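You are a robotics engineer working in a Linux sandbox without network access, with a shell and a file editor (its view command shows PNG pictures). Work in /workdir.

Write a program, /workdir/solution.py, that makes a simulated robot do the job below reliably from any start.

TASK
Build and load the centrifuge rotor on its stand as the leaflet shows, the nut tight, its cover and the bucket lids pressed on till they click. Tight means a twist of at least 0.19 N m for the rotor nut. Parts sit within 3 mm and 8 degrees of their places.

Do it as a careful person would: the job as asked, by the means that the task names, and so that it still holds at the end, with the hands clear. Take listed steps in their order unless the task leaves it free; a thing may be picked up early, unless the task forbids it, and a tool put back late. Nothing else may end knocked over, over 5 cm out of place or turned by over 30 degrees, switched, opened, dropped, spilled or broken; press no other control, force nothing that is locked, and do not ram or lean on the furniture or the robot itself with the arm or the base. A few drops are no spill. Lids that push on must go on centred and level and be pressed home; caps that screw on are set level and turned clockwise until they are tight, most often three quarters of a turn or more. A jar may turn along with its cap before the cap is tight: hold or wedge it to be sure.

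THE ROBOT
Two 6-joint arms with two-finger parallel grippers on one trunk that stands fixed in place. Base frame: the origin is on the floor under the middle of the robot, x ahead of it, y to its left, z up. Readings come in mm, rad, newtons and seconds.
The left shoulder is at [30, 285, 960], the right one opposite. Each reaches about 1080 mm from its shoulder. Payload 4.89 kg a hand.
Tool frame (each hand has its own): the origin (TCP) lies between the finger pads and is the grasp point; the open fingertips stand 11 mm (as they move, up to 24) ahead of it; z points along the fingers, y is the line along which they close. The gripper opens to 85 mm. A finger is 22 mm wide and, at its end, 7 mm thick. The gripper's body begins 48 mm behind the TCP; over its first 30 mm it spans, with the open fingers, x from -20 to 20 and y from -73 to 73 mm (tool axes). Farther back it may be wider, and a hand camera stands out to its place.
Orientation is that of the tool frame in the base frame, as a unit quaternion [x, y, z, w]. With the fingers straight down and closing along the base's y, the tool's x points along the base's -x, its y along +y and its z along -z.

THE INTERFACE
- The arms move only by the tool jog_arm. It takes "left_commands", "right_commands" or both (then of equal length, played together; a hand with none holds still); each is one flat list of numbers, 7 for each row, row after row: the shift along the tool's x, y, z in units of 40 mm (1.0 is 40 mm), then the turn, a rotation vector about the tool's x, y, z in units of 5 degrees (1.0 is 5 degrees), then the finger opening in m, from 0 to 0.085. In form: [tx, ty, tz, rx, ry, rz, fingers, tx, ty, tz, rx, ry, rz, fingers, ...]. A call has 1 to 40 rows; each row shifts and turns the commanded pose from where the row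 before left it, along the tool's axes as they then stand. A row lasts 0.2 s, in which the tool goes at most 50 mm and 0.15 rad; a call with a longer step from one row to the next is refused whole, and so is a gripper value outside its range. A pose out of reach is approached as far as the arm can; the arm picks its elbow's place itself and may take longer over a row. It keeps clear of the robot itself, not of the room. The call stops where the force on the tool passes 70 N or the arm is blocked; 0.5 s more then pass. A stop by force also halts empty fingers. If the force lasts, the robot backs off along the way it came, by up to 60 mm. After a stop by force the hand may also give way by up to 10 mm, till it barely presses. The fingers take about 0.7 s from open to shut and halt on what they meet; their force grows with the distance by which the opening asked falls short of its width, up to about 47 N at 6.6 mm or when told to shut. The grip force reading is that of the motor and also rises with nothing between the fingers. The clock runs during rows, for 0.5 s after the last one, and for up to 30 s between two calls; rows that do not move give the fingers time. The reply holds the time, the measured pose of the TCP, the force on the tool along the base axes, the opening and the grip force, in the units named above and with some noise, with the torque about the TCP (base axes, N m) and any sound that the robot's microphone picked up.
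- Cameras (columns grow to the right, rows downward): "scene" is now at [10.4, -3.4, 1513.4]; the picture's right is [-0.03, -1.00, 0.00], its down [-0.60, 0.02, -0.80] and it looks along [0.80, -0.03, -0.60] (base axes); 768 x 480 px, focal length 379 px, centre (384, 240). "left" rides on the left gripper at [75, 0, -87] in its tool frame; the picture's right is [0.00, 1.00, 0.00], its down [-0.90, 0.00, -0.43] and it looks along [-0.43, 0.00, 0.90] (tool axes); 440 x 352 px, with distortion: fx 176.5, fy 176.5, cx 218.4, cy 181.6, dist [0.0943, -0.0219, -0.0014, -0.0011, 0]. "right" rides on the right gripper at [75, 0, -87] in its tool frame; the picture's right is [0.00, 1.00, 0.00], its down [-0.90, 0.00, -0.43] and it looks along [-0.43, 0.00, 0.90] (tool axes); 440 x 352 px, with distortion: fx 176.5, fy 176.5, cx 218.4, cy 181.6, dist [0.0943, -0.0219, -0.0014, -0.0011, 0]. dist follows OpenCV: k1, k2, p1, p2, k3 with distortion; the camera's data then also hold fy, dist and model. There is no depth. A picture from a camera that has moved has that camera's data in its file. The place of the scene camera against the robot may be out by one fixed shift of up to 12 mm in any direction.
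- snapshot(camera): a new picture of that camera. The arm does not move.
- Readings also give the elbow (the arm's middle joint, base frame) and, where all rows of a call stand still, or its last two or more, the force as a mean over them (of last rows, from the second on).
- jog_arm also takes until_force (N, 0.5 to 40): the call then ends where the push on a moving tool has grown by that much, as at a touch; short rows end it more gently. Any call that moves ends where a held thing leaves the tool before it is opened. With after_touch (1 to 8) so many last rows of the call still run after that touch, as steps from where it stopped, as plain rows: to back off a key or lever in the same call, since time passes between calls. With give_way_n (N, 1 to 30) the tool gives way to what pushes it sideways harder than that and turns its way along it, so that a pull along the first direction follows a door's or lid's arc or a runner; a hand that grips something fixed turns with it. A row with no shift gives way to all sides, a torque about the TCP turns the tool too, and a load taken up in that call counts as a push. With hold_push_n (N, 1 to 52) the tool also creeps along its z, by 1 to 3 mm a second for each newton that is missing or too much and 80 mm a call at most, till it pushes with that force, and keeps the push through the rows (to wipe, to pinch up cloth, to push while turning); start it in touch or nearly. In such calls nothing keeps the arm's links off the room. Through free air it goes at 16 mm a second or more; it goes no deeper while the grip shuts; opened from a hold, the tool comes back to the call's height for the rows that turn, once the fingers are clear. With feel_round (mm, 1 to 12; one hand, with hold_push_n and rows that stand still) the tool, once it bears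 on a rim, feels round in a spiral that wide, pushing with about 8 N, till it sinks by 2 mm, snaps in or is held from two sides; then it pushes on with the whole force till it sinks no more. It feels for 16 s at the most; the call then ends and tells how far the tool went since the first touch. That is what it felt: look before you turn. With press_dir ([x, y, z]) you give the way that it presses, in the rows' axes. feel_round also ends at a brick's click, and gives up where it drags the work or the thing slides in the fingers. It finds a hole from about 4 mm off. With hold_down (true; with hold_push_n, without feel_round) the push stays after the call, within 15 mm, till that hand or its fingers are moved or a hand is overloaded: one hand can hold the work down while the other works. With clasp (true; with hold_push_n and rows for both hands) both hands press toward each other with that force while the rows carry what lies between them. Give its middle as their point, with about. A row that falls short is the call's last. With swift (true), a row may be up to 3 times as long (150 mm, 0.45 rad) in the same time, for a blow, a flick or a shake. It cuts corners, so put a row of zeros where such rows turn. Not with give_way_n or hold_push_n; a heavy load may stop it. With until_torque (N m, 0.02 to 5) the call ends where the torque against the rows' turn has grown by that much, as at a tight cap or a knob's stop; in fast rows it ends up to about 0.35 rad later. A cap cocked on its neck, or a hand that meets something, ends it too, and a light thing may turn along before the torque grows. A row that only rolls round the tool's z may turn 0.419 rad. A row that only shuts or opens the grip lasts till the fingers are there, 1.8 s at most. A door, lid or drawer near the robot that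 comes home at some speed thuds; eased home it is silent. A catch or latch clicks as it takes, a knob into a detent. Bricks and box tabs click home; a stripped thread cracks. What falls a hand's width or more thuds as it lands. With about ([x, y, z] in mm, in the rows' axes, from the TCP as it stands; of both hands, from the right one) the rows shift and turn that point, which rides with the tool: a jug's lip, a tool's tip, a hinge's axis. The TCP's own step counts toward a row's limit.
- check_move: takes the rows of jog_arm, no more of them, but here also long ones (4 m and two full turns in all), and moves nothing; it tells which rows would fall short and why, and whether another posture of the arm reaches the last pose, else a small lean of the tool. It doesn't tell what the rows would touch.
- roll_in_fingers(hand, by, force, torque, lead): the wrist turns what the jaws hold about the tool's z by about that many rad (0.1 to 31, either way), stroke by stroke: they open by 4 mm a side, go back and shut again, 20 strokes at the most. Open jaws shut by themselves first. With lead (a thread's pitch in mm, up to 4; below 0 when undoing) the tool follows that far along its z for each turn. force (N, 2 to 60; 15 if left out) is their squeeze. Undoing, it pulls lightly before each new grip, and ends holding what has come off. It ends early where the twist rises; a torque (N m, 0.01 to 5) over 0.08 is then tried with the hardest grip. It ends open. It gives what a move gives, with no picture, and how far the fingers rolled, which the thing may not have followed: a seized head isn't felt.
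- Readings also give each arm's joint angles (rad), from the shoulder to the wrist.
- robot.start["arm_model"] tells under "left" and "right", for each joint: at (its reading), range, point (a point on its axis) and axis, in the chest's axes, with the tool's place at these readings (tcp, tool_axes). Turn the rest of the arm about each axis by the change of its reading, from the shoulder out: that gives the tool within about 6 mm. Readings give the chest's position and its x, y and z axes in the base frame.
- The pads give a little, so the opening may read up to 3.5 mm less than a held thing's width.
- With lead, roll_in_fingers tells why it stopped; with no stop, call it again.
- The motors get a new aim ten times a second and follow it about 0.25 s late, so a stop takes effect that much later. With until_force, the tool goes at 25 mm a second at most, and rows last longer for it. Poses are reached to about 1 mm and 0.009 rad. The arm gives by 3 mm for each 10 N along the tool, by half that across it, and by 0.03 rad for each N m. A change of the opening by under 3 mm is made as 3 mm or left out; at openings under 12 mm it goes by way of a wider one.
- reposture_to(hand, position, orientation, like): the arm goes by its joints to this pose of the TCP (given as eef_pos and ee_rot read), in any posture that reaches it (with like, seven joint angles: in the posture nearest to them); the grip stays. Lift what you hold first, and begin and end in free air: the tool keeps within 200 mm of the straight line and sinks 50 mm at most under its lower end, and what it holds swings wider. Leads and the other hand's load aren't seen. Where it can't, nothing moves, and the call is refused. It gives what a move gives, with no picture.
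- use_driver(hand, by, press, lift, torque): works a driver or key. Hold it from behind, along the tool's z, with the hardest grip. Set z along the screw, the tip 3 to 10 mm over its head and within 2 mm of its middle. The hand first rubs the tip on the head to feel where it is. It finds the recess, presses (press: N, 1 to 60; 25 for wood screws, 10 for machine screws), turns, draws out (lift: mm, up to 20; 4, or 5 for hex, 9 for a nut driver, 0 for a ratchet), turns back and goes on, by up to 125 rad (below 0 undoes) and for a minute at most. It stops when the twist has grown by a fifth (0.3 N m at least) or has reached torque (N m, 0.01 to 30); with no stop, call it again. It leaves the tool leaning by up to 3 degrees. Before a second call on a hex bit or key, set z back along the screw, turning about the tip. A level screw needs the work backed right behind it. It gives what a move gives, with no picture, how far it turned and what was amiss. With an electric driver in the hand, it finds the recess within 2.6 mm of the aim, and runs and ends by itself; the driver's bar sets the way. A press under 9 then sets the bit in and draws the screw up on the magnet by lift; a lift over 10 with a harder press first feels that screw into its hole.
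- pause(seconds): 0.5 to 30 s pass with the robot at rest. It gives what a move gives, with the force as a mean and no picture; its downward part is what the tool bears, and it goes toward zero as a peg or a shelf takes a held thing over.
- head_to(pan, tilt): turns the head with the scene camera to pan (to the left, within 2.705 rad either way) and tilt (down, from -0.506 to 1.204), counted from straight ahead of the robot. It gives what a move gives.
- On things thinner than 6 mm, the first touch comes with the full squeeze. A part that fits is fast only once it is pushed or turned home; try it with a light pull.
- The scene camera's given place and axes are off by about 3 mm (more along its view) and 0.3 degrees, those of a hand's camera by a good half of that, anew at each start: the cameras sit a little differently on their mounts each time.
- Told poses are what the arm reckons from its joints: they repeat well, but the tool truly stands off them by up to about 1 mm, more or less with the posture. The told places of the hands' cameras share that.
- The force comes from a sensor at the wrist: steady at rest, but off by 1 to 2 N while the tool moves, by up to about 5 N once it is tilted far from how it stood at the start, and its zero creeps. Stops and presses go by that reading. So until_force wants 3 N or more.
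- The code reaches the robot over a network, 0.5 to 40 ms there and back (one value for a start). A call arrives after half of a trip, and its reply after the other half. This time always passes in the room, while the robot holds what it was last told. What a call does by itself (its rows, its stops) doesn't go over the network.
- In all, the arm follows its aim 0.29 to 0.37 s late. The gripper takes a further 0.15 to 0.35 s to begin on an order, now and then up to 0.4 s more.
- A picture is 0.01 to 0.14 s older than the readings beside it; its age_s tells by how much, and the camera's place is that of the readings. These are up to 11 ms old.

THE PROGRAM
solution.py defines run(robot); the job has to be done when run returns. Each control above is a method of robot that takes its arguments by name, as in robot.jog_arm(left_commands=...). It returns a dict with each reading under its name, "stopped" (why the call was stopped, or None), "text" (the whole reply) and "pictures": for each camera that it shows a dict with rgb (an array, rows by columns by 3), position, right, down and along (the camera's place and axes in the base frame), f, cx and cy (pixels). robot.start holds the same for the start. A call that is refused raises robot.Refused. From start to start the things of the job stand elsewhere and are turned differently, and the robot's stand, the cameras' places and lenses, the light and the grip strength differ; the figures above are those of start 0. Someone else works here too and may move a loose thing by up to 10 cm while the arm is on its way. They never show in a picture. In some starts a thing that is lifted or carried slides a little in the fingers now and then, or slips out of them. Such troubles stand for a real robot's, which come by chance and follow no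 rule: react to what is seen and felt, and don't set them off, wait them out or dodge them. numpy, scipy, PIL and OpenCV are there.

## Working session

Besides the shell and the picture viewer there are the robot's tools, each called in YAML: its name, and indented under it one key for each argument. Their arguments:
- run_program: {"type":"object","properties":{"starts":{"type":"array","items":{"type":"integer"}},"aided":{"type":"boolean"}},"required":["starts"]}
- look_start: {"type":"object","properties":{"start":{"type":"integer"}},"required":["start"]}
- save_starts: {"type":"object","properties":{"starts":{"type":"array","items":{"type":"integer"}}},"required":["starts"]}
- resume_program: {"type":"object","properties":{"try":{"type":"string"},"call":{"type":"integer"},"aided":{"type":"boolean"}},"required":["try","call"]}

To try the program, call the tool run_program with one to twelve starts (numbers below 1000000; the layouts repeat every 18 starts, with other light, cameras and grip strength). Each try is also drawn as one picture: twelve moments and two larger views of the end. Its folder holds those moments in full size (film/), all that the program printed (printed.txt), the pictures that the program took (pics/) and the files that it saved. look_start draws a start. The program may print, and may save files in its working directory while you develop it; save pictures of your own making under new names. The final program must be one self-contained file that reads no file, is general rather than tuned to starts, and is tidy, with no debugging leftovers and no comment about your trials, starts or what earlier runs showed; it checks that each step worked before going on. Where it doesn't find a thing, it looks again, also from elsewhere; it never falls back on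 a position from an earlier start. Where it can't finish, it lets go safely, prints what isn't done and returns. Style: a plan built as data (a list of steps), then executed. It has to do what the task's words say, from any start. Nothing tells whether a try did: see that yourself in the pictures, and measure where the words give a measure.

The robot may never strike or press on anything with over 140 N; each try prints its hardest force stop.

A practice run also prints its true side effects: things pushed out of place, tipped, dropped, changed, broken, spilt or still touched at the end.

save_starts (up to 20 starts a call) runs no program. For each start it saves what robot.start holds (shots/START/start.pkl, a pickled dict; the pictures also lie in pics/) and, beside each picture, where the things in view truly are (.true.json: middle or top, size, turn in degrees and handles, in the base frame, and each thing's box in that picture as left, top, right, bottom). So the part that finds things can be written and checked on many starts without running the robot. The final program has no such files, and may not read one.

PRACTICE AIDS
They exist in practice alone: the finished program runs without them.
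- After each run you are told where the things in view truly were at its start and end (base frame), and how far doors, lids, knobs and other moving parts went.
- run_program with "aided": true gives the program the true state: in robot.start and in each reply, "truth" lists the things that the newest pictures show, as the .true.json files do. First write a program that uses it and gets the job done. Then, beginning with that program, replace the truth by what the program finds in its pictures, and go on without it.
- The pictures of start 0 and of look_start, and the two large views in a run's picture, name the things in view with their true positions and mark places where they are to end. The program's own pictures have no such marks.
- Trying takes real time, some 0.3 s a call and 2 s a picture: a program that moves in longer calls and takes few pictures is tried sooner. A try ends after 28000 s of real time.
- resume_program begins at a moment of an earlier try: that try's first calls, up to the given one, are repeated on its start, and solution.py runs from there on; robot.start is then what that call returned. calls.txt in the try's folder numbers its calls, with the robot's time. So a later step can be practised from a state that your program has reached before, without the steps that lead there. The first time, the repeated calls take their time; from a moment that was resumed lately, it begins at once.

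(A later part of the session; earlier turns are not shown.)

View /workdir/tmp/a.png

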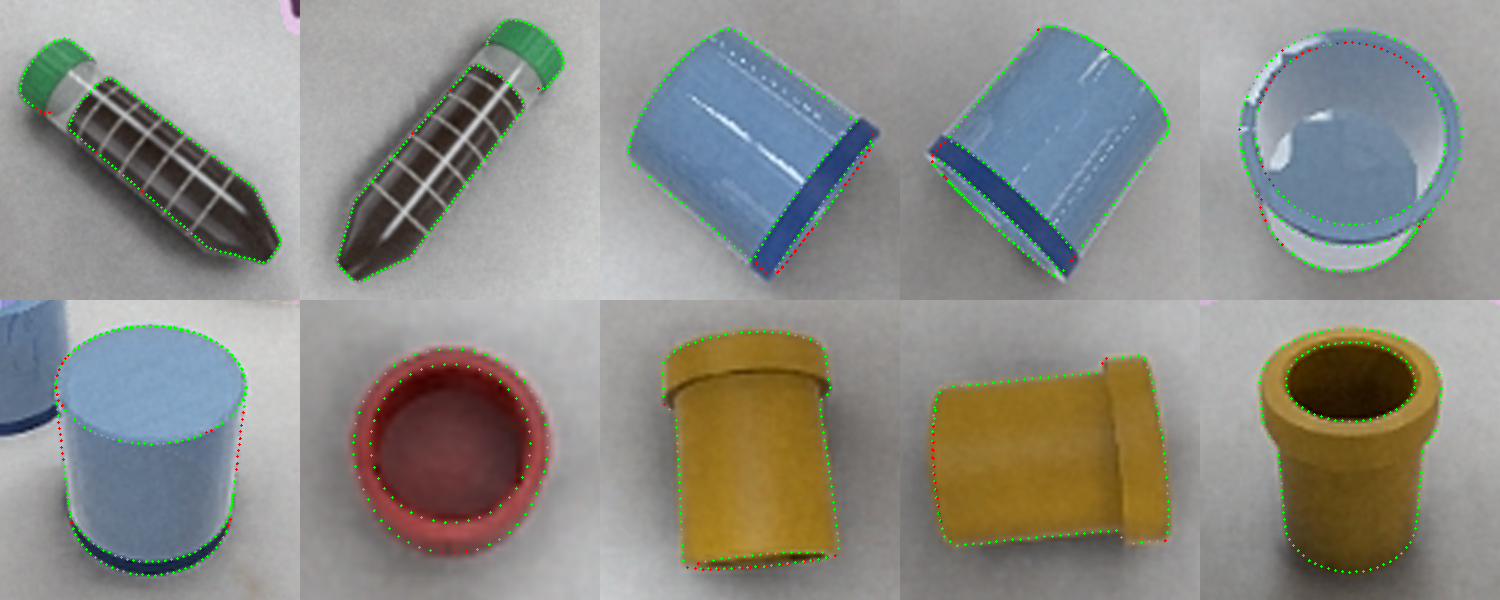

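```bash
cd /workdir && wc -l src/*.py dev/* && ls runs | tail -5 && cat src/10_geometry.py src/20_parts.py
```

```text
  156 src/10_geometry.py
  148 src/20_parts.py
  247 src/30_vision.py
  118 src/35_finding.py
  150 src/40_hand.py
   87 src/45_holds.py
  213 src/50_bench.py
  397 src/60_job.py
   66 dev/base.py
   11 dev/build.py
   33 dev/collect.py
   14 dev/crop.py
   68 dev/debug.py
   34 dev/hooks.py
   85 dev/lab.py
    4 dev/lg.sh
   19 dev/mont.py
    3 dev/sub.py
   11 dev/tri.py
   10 dev/v.py
   30 dev/vt.py
 1904 total
018_start3
019_start6
020_start5
021_start5
022_start5
import copy
import itertools
import math
import re
from dataclasses import dataclass
from functools import lru_cache

import cv2
import numpy as np
from scipy.ndimage import map_coordinates
from scipy.spatial import ConvexHull
from scipy.spatial.transform import Rotation

# ------------------------------------------------------------------ geometry
# Lengths are in mm and angles in degrees. A pose is a 4 x 4 matrix.

UP = np.array([0.0, 0.0, 1.0])


def pose(at=(0, 0, 0), turn=(0, 0, 0)):
    """The pose with its origin at `at`, turned by the rotation vector `turn`."""
    m = np.eye(4)
    m[:3, :3] = cv2.Rodrigues(np.radians(np.asarray(turn, float)))[0]
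    m[:3, 3] = at
    return m


def upright(at, yaw=0.0):
    return pose(at, (0, 0, yaw))


def spun(m, by):
    """The pose, turned about its own z axis."""
    return m @ pose(turn=(0, 0, by))


def inverse(m):
    out = np.eye(4)
    out[:3, :3] = m[:3, :3].T
    out[:3, 3] = -m[:3, :3].T @ m[:3, 3]
    return out


def apply(m, points):
    return np.asarray(points, float) @ m[:3, :3].T + m[:3, 3]


def shifted(m, by):
    out = m.copy()
    out[:3, 3] += by
    return out


def turn_between(a, b):
    """The rotation vector, in a's axes, that turns pose a into pose b."""
    return Rotation.from_matrix(a[:3, :3].T @ b[:3, :3]).as_rotvec(degrees=True)


def yaw_of(m):
    return math.degrees(math.atan2(m[1, 0], m[0, 0]))


def tilt_of(m):
    return math.degrees(math.acos(np.clip(m[2, 2], -1, 1)))


def wrap(angle, period=360.0):
    return (angle + period / 2) % period - period / 2


def norm(v):
    return float(np.linalg.norm(v))


def circle(radius, z, n=48):
    a = np.arange(n) * 2 * np.pi / n
    return np.stack([radius * np.cos(a), radius * np.sin(a), np.full(n, float(z))], -1)


def lathe(*profile):
    """Corners of a round convex body, from (radius, height) pairs."""
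    return np.vstack([circle(r, z) for r, z in profile])


def block(xs, ys, zs):
    return np.array([[x, y, z] for x in xs for y in ys for z in zs], float)


def subdivide(ring, longest=6.0):
    """The closed line through these corners, with no piece longer than `longest`."""
    sides = np.roll(ring, -1, 0) - ring
    pieces = np.ceil(np.linalg.norm(sides, axis=1) / longest).clip(1).astype(int)
    which = np.repeat(np.arange(len(ring)), pieces)
    share = (np.arange(len(which)) - (np.cumsum(pieces) - pieces)[which]) / pieces[which]
    return ring[which] + sides[which] * share[:, None]


class Solid:
    """A convex body. `tone` names the colour channel in which its outline shows."""

    def __init__(self, corners, tone=None):
        self.corners = np.asarray(corners, float)
        self.tone = tone
        hull = ConvexHull(self.corners)
        self.planes = np.unique(hull.equations.round(4), axis=0)
        self.faces = self.corners[hull.simplices]

    def crosses(self, eye, points, grow, reach=1.0):
        """Whether the sight lines to the points, `reach` times as long, pass through the body."""
        start = self.planes[:, :3] @ eye + self.planes[:, 3] - grow
        rate = (points - eye) @ self.planes[:, :3].T
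        rate[np.abs(rate) < 1e-9] = 1e-9
        t = -start / rate
        enter = np.where(rate < 0, t, 0).max(-1)
        leave = np.where(rate > 0, t, np.inf).min(-1)
        return enter < np.minimum(leave, reach)


class Shape:
    """Convex solids, and creases on them as (corners of a closed line, tone)."""

    def __init__(self, solids, creases=()):
        self.solids = list(solids)
        self.creases = list(creases)
        self.corners = np.vstack([s.corners for s in self.solids])
        points = np.vstack([subdivide(face) for solid in self.solids for face in solid.faces])
        self.surface = points[np.unique(np.rint(points / 6), axis=0, return_index=True)[1]]


def posts_at(at, posts):
    """Obstacles are upright posts, as rows of x, y, top and radius. This moves them to a pose."""
    posts = np.array(posts, float)
    return np.column_stack([apply(at, posts[:, :3]), posts[:, 3]])


def posts_under(points):
    """Thin posts that reach up to these points."""
    points = points[np.argsort(-points[:, 2])]
    tops = points[np.unique(np.rint(points[:, :2] / 8), axis=0, return_index=True)[1]]
    return np.column_stack([tops, np.full(len(tops), 5)])


def distances(points, posts):
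    """How far each point lies beside, and how far above, each post."""
    apart = points[:, None] - posts[:, :3]
    return np.hypot(apart[..., 0], apart[..., 1]) - posts[:, 3], apart[..., 2]


def clearance(points, posts):
    return float(np.maximum(*distances(points, posts)).min(initial=math.inf))


def rise_over(points, posts, gap):
    """How far the points have to rise to pass the posts with this gap."""
    beside, above = distances(points, posts)
    return float(np.where(beside < gap, gap - above, 0).max())


# --------------------------------------------------------------------- parts
# A part's frame has its origin in the middle of its foot and z along its axis.

def trunnion(y0, y1):
    return np.vstack([circle(3.5, y, 16)[:, [0, 2, 1]] + [0, 0, PIN_HEIGHT] for y in (y0, y1)])


def fork_arm(side, quarter):
    """One arm of a rotor fork, as the solids before and behind its notch."""
    ys = (side * 23.5, side * 31.5)
    turn = upright((0, 0, 0), 90 * quarter)
    pieces = [block((31.5, 59), ys, (0, 22)),
              block((59, 72), ys, (0, 10)),
              np.vstack([block((70.5, 82), ys, (5, 18)), block((73, 77), ys, (0, 22))])]
    return [Solid(apply(turn, piece)) for piece in pieces]


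def fork_top(side, quarter):
    y0, y1 = sorted((side * 23.5, side * 31.5))
    return apply(upright((0, 0, 0), 90 * quarter), [[31.5, y0, 22], [58.5, y0, 22], [58.5, y1, 22], [31.5, y1, 22]])


def square(half, z):
    return np.array([[half, half, z], [-half, half, z], [-half, -half, z], [half, -half, z]], float)


PIN_HEIGHT = 56.4
FORK_ARMS = [(side, quarter) for side in (-1, 1) for quarter in range(4)]

STAND = Shape(
    [Solid(np.vstack([square(80.3, 0), square(80.3, 8), square(79.3, 9)]), "dark"),
     Solid(lathe((22.2, 9), (22.2, 15))), Solid(lathe((14.2, 9), (14.2, 66))),
     Solid(block((-7, 7), (-7, 7), (66, 80))), Solid(lathe((4, 66), (4, 113), (3, 114)), "any")],
    [(circle(22.2, 15.2), "light"), (circle(14.2, 66), "any")])
ROTOR = Shape(
    [Solid(block((-31.5, 31.5), (-31.5, 31.5), (0, 22))), Solid(lathe((18, 22), (18, 31), (17, 32)))]
    + [solid for arm in FORK_ARMS for solid in fork_arm(*arm)],
    [(circle(4.6, 32), "dark"), (circle(17.5, 31.8), "any"), (square(31.5, 22), "any")]
    + [(fork_top(*arm), "any") for arm in FORK_ARMS])
WASHER = Shape([Solid(lathe((15.5, 0), (16, 1), (16, 5), (15.2, 6)), "yellow")])
NUT = Shape([Solid(lathe((15, 0), (15, 13)), "any"), Solid(lathe((11.2, 13), (11.2, 20), (10.4, 21)))],
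            [(circle(4.2, 21), "dark"), (circle(11, 20.6), "any")])
COVER = Shape([Solid(lathe((14.5, 0), (14.5, 11.5), (13, 13)), "red")])
BUCKET = Shape(
    [Solid(lathe((20.5, 0), (22, 2), (22.4, 67.8)), "dark"), Solid(lathe((20.2, 67.8), (20.2, 77), (19.5, 78)), "dark"),
     Solid(trunnion(22, 31)), Solid(trunnion(-22, -31))],
    [(circle(18.8, 78), "dark")])
PINS = Shape([Solid(lathe((22.4, 0), (22.4, 67.8))), Solid(lathe((20.2, 67.8), (20.2, 78))),
              Solid(trunnion(22, 31), "any"), Solid(trunnion(-22, -31), "any")])
SLEEVE = Shape([Solid(lathe((16.4, 0), (17.4, 1.5), (17.4, 38)), "yellow"),
                Solid(lathe((20.3, 38), (20.3, 46.5)), "yellow")])
TUBE = Shape([Solid(lathe((5, 0), (12.5, 14), (12.5, 92))), Solid(lathe((14.7, 92), (14.7, 104), (13.8, 105)), "green")])
LID = Shape([Solid(lathe((24, 0), (24, 47), (23.5, 47.7)), "any")], [(circle(23.8, 47.5), "blue")])


STAND_POSTS = [(0, 0, 7, 80), (0, 0, 15, 22), (0, 0, 66, 14.5), (0, 0, 80, 10), (0, 0, 114, 4)] + [
    (*corner, 8) for corner in subdivide(square(73, 7), 10)]
ROTOR_POSTS = [(0, 0, 22, 31.5), (0, 0, 32, 18)] + [
    (*apply(upright((0, 0, 0), 90 * quarter), (along, side * 27.5, 22)), 4.5)
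    for side, quarter in FORK_ARMS for along in range(20, 81, 6)]
RACK_POSTS = [(0, 0, 38, 38)]
FORK_RADIUS = 66.0
HOVER = 14.0  # over the entry to its seat, where a part is lined up


@dataclass(frozen=True, eq=False)
class Kind:
    name: str
    shape: Shape
    posts: list         # the room that it takes up
    count: int
    mark: tuple         # round mark on top that gives it away: tone, inner and outer radius, radius around
    colour: tuple       # tone and least value of that tone on the mark
    width: float        # between the finger pads
    grip_height: float  # of the fingertips over its foot
    leans: tuple        # that the tool may have
    lift: float         # straight up, before it is carried off
    seat: float         # height of its foot over the stand's foot, when fitted
    entry: float        # how far above that it begins to go in
    onto: str = None    # the part in a fork that it has to meet
    period: float = 0   # turn after which it looks the same; 0 if it is round
    raised: float = 0   # height of its foot over the bench, if it stands in a rack
    short: float = -4   # how far above its seat the hand stops lowering it
    enough: float = 9   # how near to its seat it has to get before it is let go

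    @property
    def height(self):
        return self.shape.corners[:, 2].max()

    def resting(self, ground, tilt, yaw=0.0):
        """Its pose with its middle over a place on the ground, and its top tilted toward `yaw`."""
        at = pose(turn=(0, tilt, 0)) @ pose(UP * -self.height / 2)
        return upright(ground - UP * apply(at, self.shape.corners)[:, 2].min(), yaw) @ at

    def lying(self, ground, yaw):
        poses = [self.resting(ground, tilt, yaw) for tilt in range(85, 91)]
        return min(poses, key=lambda at: apply(at, UP * self.height / 2)[2])


STEEP, LEANING = (0, 3, 6, 10, 14, 18), (8, 12, 16, 20, 24, 28, 32, 36, 40)
KINDS = {kind.name: kind for kind in (
    Kind("rotor", ROTOR, ROTOR_POSTS, 1, ("dark", 0, 4.6, 10), ("dark", -0.65),
         width=63, grip_height=3, leans=STEEP, lift=45, seat=66, entry=48, period=90),
    Kind("washer", WASHER, [(0, 0, 6, 16)], 1, ("yellow", 6, 15, 22), ("yellow", 0.04),
         width=32, grip_height=1, leans=STEEP, lift=45, seat=98, entry=16),
    Kind("nut", NUT, [(0, 0, 21, 15)], 1, ("dark", 0, 4.2, 9), ("dark", -0.65),
         width=30, grip_height=2.5, leans=(0,), lift=45, seat=104.3, entry=8, enough=10.5),
    Kind("cover", COVER, [(0, 0, 13, 14.5)], 1, ("red", 0, 14, 20), ("red", 0.2),
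         width=29, grip_height=2, leans=STEEP, lift=45, seat=118, entry=7.5, enough=5.5),
    Kind("bucket", BUCKET, [(0, 0, 78, 22.5), (0, 27, 60, 4.5), (0, -27, 60, 4.5)], 4,
         ("dark", 0, 18, 27), ("dark", -0.3),
         width=40.4, grip_height=68.8, leans=LEANING, lift=85, seat=22, entry=66, period=180),
    Kind("sleeve", SLEEVE, [(0, 0, 46.5, 20.3)], 4, ("yellow", 15, 20, 27), ("yellow", 0.25),
         width=40.6, grip_height=33, leans=LEANING, lift=60, seat=62, entry=38, onto="bucket", short=6, enough=16),
    Kind("tube", TUBE, [(0, 0, 105, 14.7)], 4, ("green", 0, 14, 20), ("green", 0.1),
         width=29.4, grip_height=88, leans=LEANING, lift=112, seat=27, entry=81, onto="sleeve", raised=4),
    Kind("lid", LID, [(0, 0, 47.7, 24)], 4, ("blue", 0, 23, 31), ("blue", 0.05),
         width=48, grip_height=20, leans=LEANING, lift=60, seat=90, entry=42, onto="sleeve"),
)}


def fingertip(opening):
    """How far the fingertips stand ahead of the TCP at this opening."""
    return -32.5 + math.sqrt(56.5 ** 2 - (opening / 2 - 6.5) ** 2)


@lru_cache(maxsize=None)
def gripper(opening):
    """The gripper with its camera, in the tool's frame and a little oversize."""
    half, tip = opening / 2, fingertip(opening)
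    solids = [Solid(block((-22, 22), (-38, 38), (-90, -48))), Solid(lathe((38, -150), (38, -62))),
              Solid(block((30, 100), (-20, 20), (-135, -90)))]
    for s in (-1, 1):
        solids += [Solid(block((-11, 11), (s * half, s * (half + 8)), (tip, tip - 38))),
                   Solid(np.vstack([block((-8, 8), (s * half, s * (half + 11)), (tip - 10,)),
                                    block((-8, 8), (s * half, s * (half + 15)), (tip - 38,))])),
                   Solid(np.vstack([block((-19, 19), (s * (half + 2), s * (half + 16)), (tip - 36,)),
                                    block((-19, 19), (s * (half + 2), s * (half + 30)), (tip - 52,)),
                                    block((-19, 19), (s * 12, s * max(half + 30, 52)), (-75,))]))]
    return Shape(solids)


FINGERTIPS = Shape(
    [Solid(block((-10.5, 8.5), (s * 42.6, s * 51.1), (10.6, -25.5)), "dark") for s in (-1, 1)]
    + [Solid(np.vstack([block((-3.6, 9.7), (s * 44.6, s * 53.7), (-3, -25.5)),
                        block((-3.6, 9.7), (s * 44.6, s * 51), (0.9,))]), "dark") for s in (-1, 1)])
```

```bash
cd /workdir && cat src/30_vision.py src/35_finding.py
```

```text
# -------------------------------------------------------------------- vision

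TONES = {
    "dark": (-0.36, -0.40, -0.24),
    "light": (0.36, 0.40, 0.24),
    "yellow": (0.5, 0.4, -0.9),
    "red": (1.0, -0.7, -0.3),
    "green": (-0.7, 1.0, -0.3),
    "blue": (-0.7, -0.5, 1.2),
}


class View:
    """A picture, white-balanced on the bench, with its camera's lens and pose."""

    def __init__(self, picture):
        rgb = np.asarray(picture["rgb"], np.float32)
        level = rgb.mean(-1)
        plain = (level >= np.percentile(level, 60)) & (np.ptp(rgb, axis=-1) <= 0.25 * level)
        self.rgb = rgb / np.median(rgb[plain] if plain.any() else rgb.reshape(-1, 3), axis=0).clip(20)
        self.smooth = cv2.GaussianBlur(self.rgb, (0, 0), 0.7)
        u, _, vt = np.linalg.svd(np.array([picture[k] for k in ("right", "down", "along")], float).T)
        self.told = pose(picture["position"])
        self.told[:3, :3] = u @ vt
        self.pose = self.told
        self.focal = np.array([picture["f"], picture.get("fy", picture["f"])], float)
        self.centre = np.array([picture["cx"], picture["cy"]], float)
        self.dist = np.array(picture.get("dist", np.zeros(5)), float)
        self.size = np.array(rgb.shape[1::-1])
        self.free = np.ones(rgb.shape[:2], np.uint8)
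        self.screens = []

    @property
    def eye(self):
        return self.pose[:3, 3]

    def bend(self, xy):
        k1, k2, p1, p2, k3 = self.dist
        x, y = xy[..., 0], xy[..., 1]
        r2 = x * x + y * y
        rc = np.minimum(r2, 3.0)
        gain = 1 + rc * (k1 + rc * (k2 + rc * k3))
        return np.stack([x * gain + 2 * p1 * x * y + p2 * (rc + 2 * np.minimum(x * x, 3)),
                         y * gain + 2 * p2 * x * y + p1 * (rc + 2 * np.minimum(y * y, 3))], -1)

    def pixels(self, local):
        """Pixels of points that are given in the camera's frame."""
        return self.bend(local[..., :2] / np.maximum(local[..., 2:], 1.0)) * self.focal + self.centre

    def project(self, points):
        return self.pixels(apply(inverse(self.pose), points))

    def on_level(self, pixels, z):
        """Where the sight lines through these pixels meet the height z."""
        goal = (np.asarray(pixels, float) - self.centre) / self.focal
        xy = goal.copy()
        for _ in range(12):
            xy += 0.9 * (goal - self.bend(xy))
        ray = np.concatenate([xy, np.ones_like(xy[..., :1])], -1) @ self.pose[:3, :3].T
        return self.eye + ray * (z - self.eye[2]) / np.minimum(ray[..., 2:], -1e-3)

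    def shows(self, pixels, border=2):
        inside = ((pixels >= border) & (pixels <= self.size - 1 - border)).all(-1)
        at = np.clip(np.rint(pixels), 0, self.size - 1).astype(int)
        return inside & (self.free[at[..., 1], at[..., 0]] > 0)

    def colours(self, pixels, image=None):
        image = self.smooth if image is None else image
        where = [pixels[..., 1], pixels[..., 0]]
        return np.stack([map_coordinates(image[..., c], where, order=1, mode="nearest") for c in range(3)], -1)

    def outline(self, local):
        """Indices of the corners on a convex body's outline, clockwise in the picture."""
        flat = local[:, :2] / np.maximum(local[:, 2:], 1.0)
        return cv2.convexHull(flat.astype(np.float32), returnPoints=False)[:, 0]

    def mask(self, shape, at, grow=0):
        """The pixels that a shape covers."""
        out = np.zeros_like(self.free)
        for solid in shape.solids:
            local = apply(inverse(self.pose) @ at, solid.corners)
            if (local[:, 2] > 5).all():
                polygon = np.rint(self.pixels(subdivide(local[self.outline(local)])).clip(-2000, 2000) * 8)
                cv2.fillPoly(out, [polygon.astype(np.int32)], 1, shift=3)
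        kernel = cv2.getStructuringElement(cv2.MORPH_ELLIPSE, (2 * abs(grow) + 1,) * 2)
        return (cv2.dilate if grow > 0 else cv2.erode)(out, kernel)

    def without(self, placed, grow=3):
        """This view, less the pixels that are covered by these pairs of shape and pose."""
        out = copy.copy(self)
        for shape, at in placed:
            out.free = out.free & (1 - self.mask(shape, at, grow))
        return out

    def behind(self, placed):
        """This view, less what is hidden behind these pairs of shape and pose."""
        out = copy.copy(self)
        out.screens = self.screens + placed
        return out


def edge_points(view, shape, at, spacing=2.0):
    """Visible points on a shape's edges: their places in the shape, pixels, normals and tones."""
    to_camera = inverse(view.pose) @ at
    eye = inverse(to_camera)[:3, 3]
    lines = [(s.corners[view.outline(apply(to_camera, s.corners))], s.tone, k)
             for k, s in enumerate(shape.solids) if s.tone]
    lines += [(corners[::-1] if eye[2] > corners[0, 2] else corners, tone, -1) for corners, tone in shape.creases]
    found = []
    for corners, tone, owner in lines:
        ring = np.vstack([subdivide(corners), corners[:1]])
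        run = np.r_[0, np.cumsum(np.linalg.norm(np.diff(view.pixels(apply(to_camera, ring)), axis=0), axis=1))]
        marks = (np.arange(spacing / 2, min(run[-1], 4000), spacing) + np.array([[0], [-1.5], [1.5]])) % max(run[-1], 1)
        points = np.stack([np.interp(marks, run, ring[:, c]) for c in range(3)], -1)
        found.append((points, np.tile([*TONES.get(tone, (0, 0, 0)), owner], (1, marks.shape[1], 1))))
    points, tags = (np.concatenate(column, axis=1) for column in zip(*found))
    local = apply(to_camera, points)
    pixels = view.pixels(local)
    tangent = pixels[2] - pixels[1]
    length = np.linalg.norm(tangent, axis=1)
    normals = tangent[:, ::-1] * [1, -1] / length.clip(1e-6)[:, None]
    points, pixels, tones, owners = points[0], pixels[0], tags[0, :, :3], tags[0, :, 3]
    keep = view.shows(pixels) & (local[0, :, 2] > 10) & (length > 2.5)
    for k, solid in enumerate(shape.solids):
        outlines = (0.3, np.inf) if solid.tone else (0.0, 1.0)
        for rival, (grow, reach) in ((owners < 0, (-0.3, 1.0)), ((owners >= 0) & (owners != k), outlines)):
            test = keep & rival
            if test.any():
                keep[test] = ~solid.crosses(eye, points[test], grow, reach)
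    for screen, stands in view.screens:
        to_screen = inverse(stands) @ at
        for solid in screen.solids:
            keep[keep] = ~solid.crosses(apply(to_screen, eye), apply(to_screen, points[keep]), 1.0, 0.98)
    return points[keep], pixels[keep], normals[keep], tones[keep]


def find_edges(view, pixels, normals, tones, span):
    """For each point, how far out along its normal the nearest clear edge lies, and its strength."""
    step = 0.5
    offsets = np.arange(-span - 1.5, span + 1.51, step)
    line = pixels[:, None] + offsets[None, :, None] * normals[:, None]
    side = normals[:, None, ::-1] * [1, -1]
    profile = sum(view.colours(line + k * side) for k in (-1, 0, 1)) / 3
    fall = (profile[:, :-4] - profile[:, 4:]) / 2
    plain = ~tones.any(-1)
    strength = np.where(plain[:, None], np.linalg.norm(fall, axis=-1) / 1.7, (fall * tones[:, None]).sum(-1))
    before, here, after = strength[:, :-2], strength[:, 1:-1], strength[:, 2:]
    offsets = offsets[3:-3]
    peaks = np.where((here >= before) & (here > after), here, 0) * view.shows(line[:, 3:-3], 1)
    best = np.argmax(peaks * np.exp(-(offsets / span) ** 2), axis=1)
    pick = np.arange(len(best)), best
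    bow = np.minimum(before[pick] - 2 * here[pick] + after[pick], -1e-6)
    return offsets[best] + step * np.clip((before[pick] - after[pick]) / (2 * bow), -1, 1), peaks[pick].clip(0)


@dataclass
class Fit:
    """Fitted values, and for each shape which of its edge points bear them out."""
    values: np.ndarray
    borne: list

    def support(self, which=slice(None)):
        borne = np.concatenate(self.borne[which])
        return float(borne.mean()) if len(borne) >= 8 else 0.0


def fit_edges(layout, spread, spans=(6, 3, 2, 1.5), start=None):
    """Fits the values for which shapes lie on the edges in their pictures.

    layout(values) lists (view, camera pose, shape, shape's pose); `spread` is how far from zero
    each value is expected to lie.
    """
    spread = np.asarray(spread, float)
    values = np.zeros(len(spread)) if start is None else np.array(start, float)
    for span in spans:
        seen = []
        for view, camera, shape, at in layout(values):
            view.pose = camera
            points, pixels, normals, tones = edge_points(view, shape, at)
            offsets, strength = find_edges(view, pixels, normals, tones, span)
            seen.append((points, normals, pixels + offsets[:, None] * normals, strength))
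        strength = np.concatenate([s[3] for s in seen])
        trust = np.clip((strength - 0.008) / 0.04, 0, 1)

        def misses(v):
            return np.concatenate([((view.pixels(apply(inverse(camera) @ at, points)) - goal) * normals).sum(-1)
                                   for (view, camera, _, at), (points, normals, goal, _) in zip(layout(v), seen)])

        miss = misses(values)
        slope = np.stack([(misses(values + 0.01 * e) - miss) / 0.01 for e in np.eye(len(values))], -1)
        change = np.zeros(len(values))
        for width in np.geomspace(span / 2, max(0.35, span / 6), 6):
            weight = trust / (1 + ((miss + slope @ change) / width) ** 2) ** 2 / 0.5 ** 2
            normal = slope.T @ (slope * weight[:, None]) + np.diag(spread ** -2)
            change = -np.linalg.solve(normal, slope.T @ (weight * miss) + values / spread ** 2)
        values = values + change
        miss = miss + slope @ change
    return Fit(values, np.split((np.abs(miss) < 0.9) & (strength > 0.015), np.cumsum([len(s[0]) for s in seen])[:-1]))


def best_shift(view, shape, at, shifts):
    """Of these shifts of a shape, the one that lays its edges on the strongest edges in the picture."""
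    points, _, normals, tones = edge_points(view, shape, at, 3.0)
    if not len(points):
        return shifts[0] * 0, 0.0
    pixels = view.project(apply(at, points)[None] + shifts[:, None])
    fall = (view.colours(pixels - normals) - view.colours(pixels + normals)) / 2
    strength = np.where(tones.any(-1), (fall * tones).sum(-1), np.linalg.norm(fall, axis=-1) / 1.7)
    scores = (np.tanh(strength / 0.06) * view.shows(pixels)).mean(-1)
    return shifts[np.argmax(scores)], float(scores.max())


def grid(*spans):
    """All shifts on a grid, from one (half width, step) for each axis."""
    axes = [np.arange(-half, half + step / 2, step) for half, step in spans]
    return np.stack(np.meshgrid(*axes, indexing="ij"), -1).reshape(-1, len(axes))


def from_above(view, centre, half, scale):
    """The picture laid out on the level plane through `centre`: colours, what is seen, and places."""
    steps = np.arange(-half, half + scale / 2, scale)
    places = centre + np.stack(np.meshgrid(steps, steps, [0.0], indexing="ij"), -1)[:, :, 0]
    local = apply(inverse(view.pose), places)
    pixels = view.pixels(local)
    seen = view.shows(pixels, 1) & (local[..., 2] > 20)
    maps = pixels.astype(np.float32)
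    return cv2.remap(view.smooth, maps[..., 0], maps[..., 1], cv2.INTER_LINEAR), seen, places


def spots(view, mark, centre, half, most=8):
    """Places where a round mark stands out from the ring around it, the clearest first."""
    tone, inner, outer, around = mark
    scale = max(1.0, outer / 8)
    colours, seen, places = from_above(view, centre, half, scale)
    channel = (colours @ np.float32(TONES[tone])) * seen
    n = math.ceil(around / scale)
    radius = np.hypot(*np.mgrid[-n:n + 1, -n:n + 1]) * scale
    means = []
    for kernel in ((radius >= inner) & (radius < outer), (radius > outer + 1) & (radius <= around)):
        kernel = np.float32(kernel) / kernel.sum()
        share, total = (cv2.filter2D(np.float32(a), -1, kernel, borderType=cv2.BORDER_CONSTANT) for a in (seen, channel))
        means.append(np.where(share > 0.6, total / share.clip(0.1), np.nan))
    contrast = np.nan_to_num(means[0] - means[1]).astype(np.float32)
    peaks = (contrast >= cv2.dilate(contrast, np.ones((2 * n + 1,) * 2))) & (contrast > 0.04)
    return places[peaks][np.argsort(-contrast[peaks])[:most]]


# ------------------------------------------------------------ finding things

STILL = np.zeros((1, 3))


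@dataclass
class Sighting:
    pose: np.ndarray
    support: float
    count: int


def fit_standing(view, shape, guess, turn=1e-3):
    """Fits a shape that stands near the guessed pose, and may be turned by about `turn` from it."""
    def place(v):
        return shifted(guess, v[:3]) @ pose(turn=(0, 0, v[3]))

    fit = fit_edges(lambda v: [(view, view.pose, shape, place(v))], [8, 8, 0.4, turn], (3, 2, 1.5))
    return Sighting(place(fit.values), fit.support(), len(fit.borne[0]))


def has_colour(view, kind, at):
    _, inner, outer, _ = kind.mark
    tone, least = kind.colour
    pixels = view.project(apply(at, circle((inner + outer) / 2, kind.height, 24)))
    pixels = pixels[view.shows(pixels, 1)]
    return len(pixels) >= 10 and np.median(view.colours(pixels) @ TONES[tone]) > least


def best_turn(view, shape, at, turns):
    """The pose, turned about its own axis by the one of these turns that fits the picture best."""
    return max((at @ pose(turn=(0, 0, turn)) for turn in turns), key=lambda p: best_shift(view, shape, p, STILL)[1])


def turn_to_pins(view, at, turns):
    """A bucket's pose, turned to where its pins show."""
    rough = best_turn(view, PINS, at, turns)
    fit = fit_edges(lambda v: [(view, view.pose, PINS, rough @ pose(turn=(0, 0, v[0])))], [3], (2, 1.5))
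    return rough @ pose(turn=(0, 0, fit.values[0]))


def find_parts(view, kind, centre, half):
    """Parts of this kind that stand on the bench within `half` of `centre`, the surest first."""
    found = []
    for top in spots(view, kind.mark, centre + UP * (kind.raised + kind.height), half, kind.count + 10):
        guess = upright(top - UP * kind.height)
        if not has_colour(view, kind, guess):
            continue
        if kind.shape is ROTOR:
            sighting = fit_standing(view, ROTOR, best_turn(view, ROTOR, guess, range(0, 90, 2)), 10)
        else:
            shift, _ = best_shift(view, kind.shape, guess, grid((8, 1), (8, 1), (0, 1)))
            sighting = fit_standing(view, kind.shape, shifted(guess, shift))
        if sighting.count >= 20 and sighting.support >= 0.5 and has_colour(view, kind, sighting.pose):
            if kind.shape is BUCKET:
                sighting.pose = turn_to_pins(view, sighting.pose, range(0, 180, 3))
            found.append(sighting)
    return sorted(found, key=lambda s: -s.support)


def find_stand(view, centre, half):
    """The stand, by its dark blue base plate."""
    colours, seen, places = from_above(view, centre + UP * 9, half, 4.0)
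    navy = np.float32((colours[..., 2] > 1.2 * colours[..., 0]) & (colours[..., 2] < 0.8) & seen)
    share = cv2.blur(navy, (40, 40))
    guess = upright(places[np.unravel_index(np.argmax(share), share.shape)] - UP * 9)
    if share.max() < 0.3:
        return None
    shifts = grid((24, 2), (24, 2), (0, 1))
    tries = [(turned, *best_shift(view, STAND, turned, shifts))
             for turned in (guess @ pose(turn=(0, 0, turn)) for turn in range(-45, 45, 3))]
    turned, shift, _ = max(tries, key=lambda t: t[2])
    sighting = fit_standing(view, STAND, shifted(turned, shift), 5)
    return sighting if sighting.support >= 0.35 else None


def fingers_in(views, mount):
    """A view that shows only the open fingertips, before the lightest ground that these views give."""
    view = copy.copy(views[0])
    view.smooth = np.max([v.smooth for v in views], axis=0)
    view.pose = mount
    row = round(view.project([0, 0, fingertip(OPEN)])[1])
    view.free = np.zeros_like(view.free)
    view.free[row - 22:row + 30] = 1
    return view


def calibrate(views, mount, stand):
    """Fits a hand camera's pose on the tool, and the stand's pose, to views of the stand and the fingertips."""
    fingers = fingers_in(views, mount)
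    mount = shifted(mount, -best_shift(fingers, FINGERTIPS, np.eye(4), grid((6, 0.75), (6, 0.75), (6, 1.5)))[0])
    for view in views:
        view.pose = view.tool @ mount
    stand = shifted(stand, np.median([best_shift(v, STAND, stand, grid((24, 1.5), (24, 1.5), (6, 3)))[0] for v in views], 0))

    def unpack(v):
        return shifted(mount, v[:3]) @ pose(turn=v[3:6]), shifted(stand, v[6:9]) @ pose(turn=(0, 0, v[9]))

    def layout(v):
        camera, place = unpack(v)
        return [(fingers, camera, FINGERTIPS, np.eye(4))] + [
            (view, view.tool @ camera, STAND, shifted(place, v[10 + 3 * k:13 + 3 * k])) for k, view in enumerate(views)]

    fit = fit_edges(layout, [3] * 3 + [0.4] * 3 + [10] * 3 + [3] + [0.8] * 3 * len(views), (6, 4, 3, 2, 1.5))
    return (*unpack(fit.values), fit.support())


def fit_held(view, kind, grip, spread, spans):
    """Fits a part in the fingers; its pose is in the tool's frame."""
    about = pose(UP * fingertip(kind.width))

    def place(v):
        return about @ pose(v[:3], v[3:]) @ inverse(about) @ grip

    fit = fit_edges(lambda v: [(view, view.pose, kind.shape, view.tool @ place(v))], spread, spans)
    return Sighting(place(fit.values), fit.support(), len(fit.borne[0]))
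```

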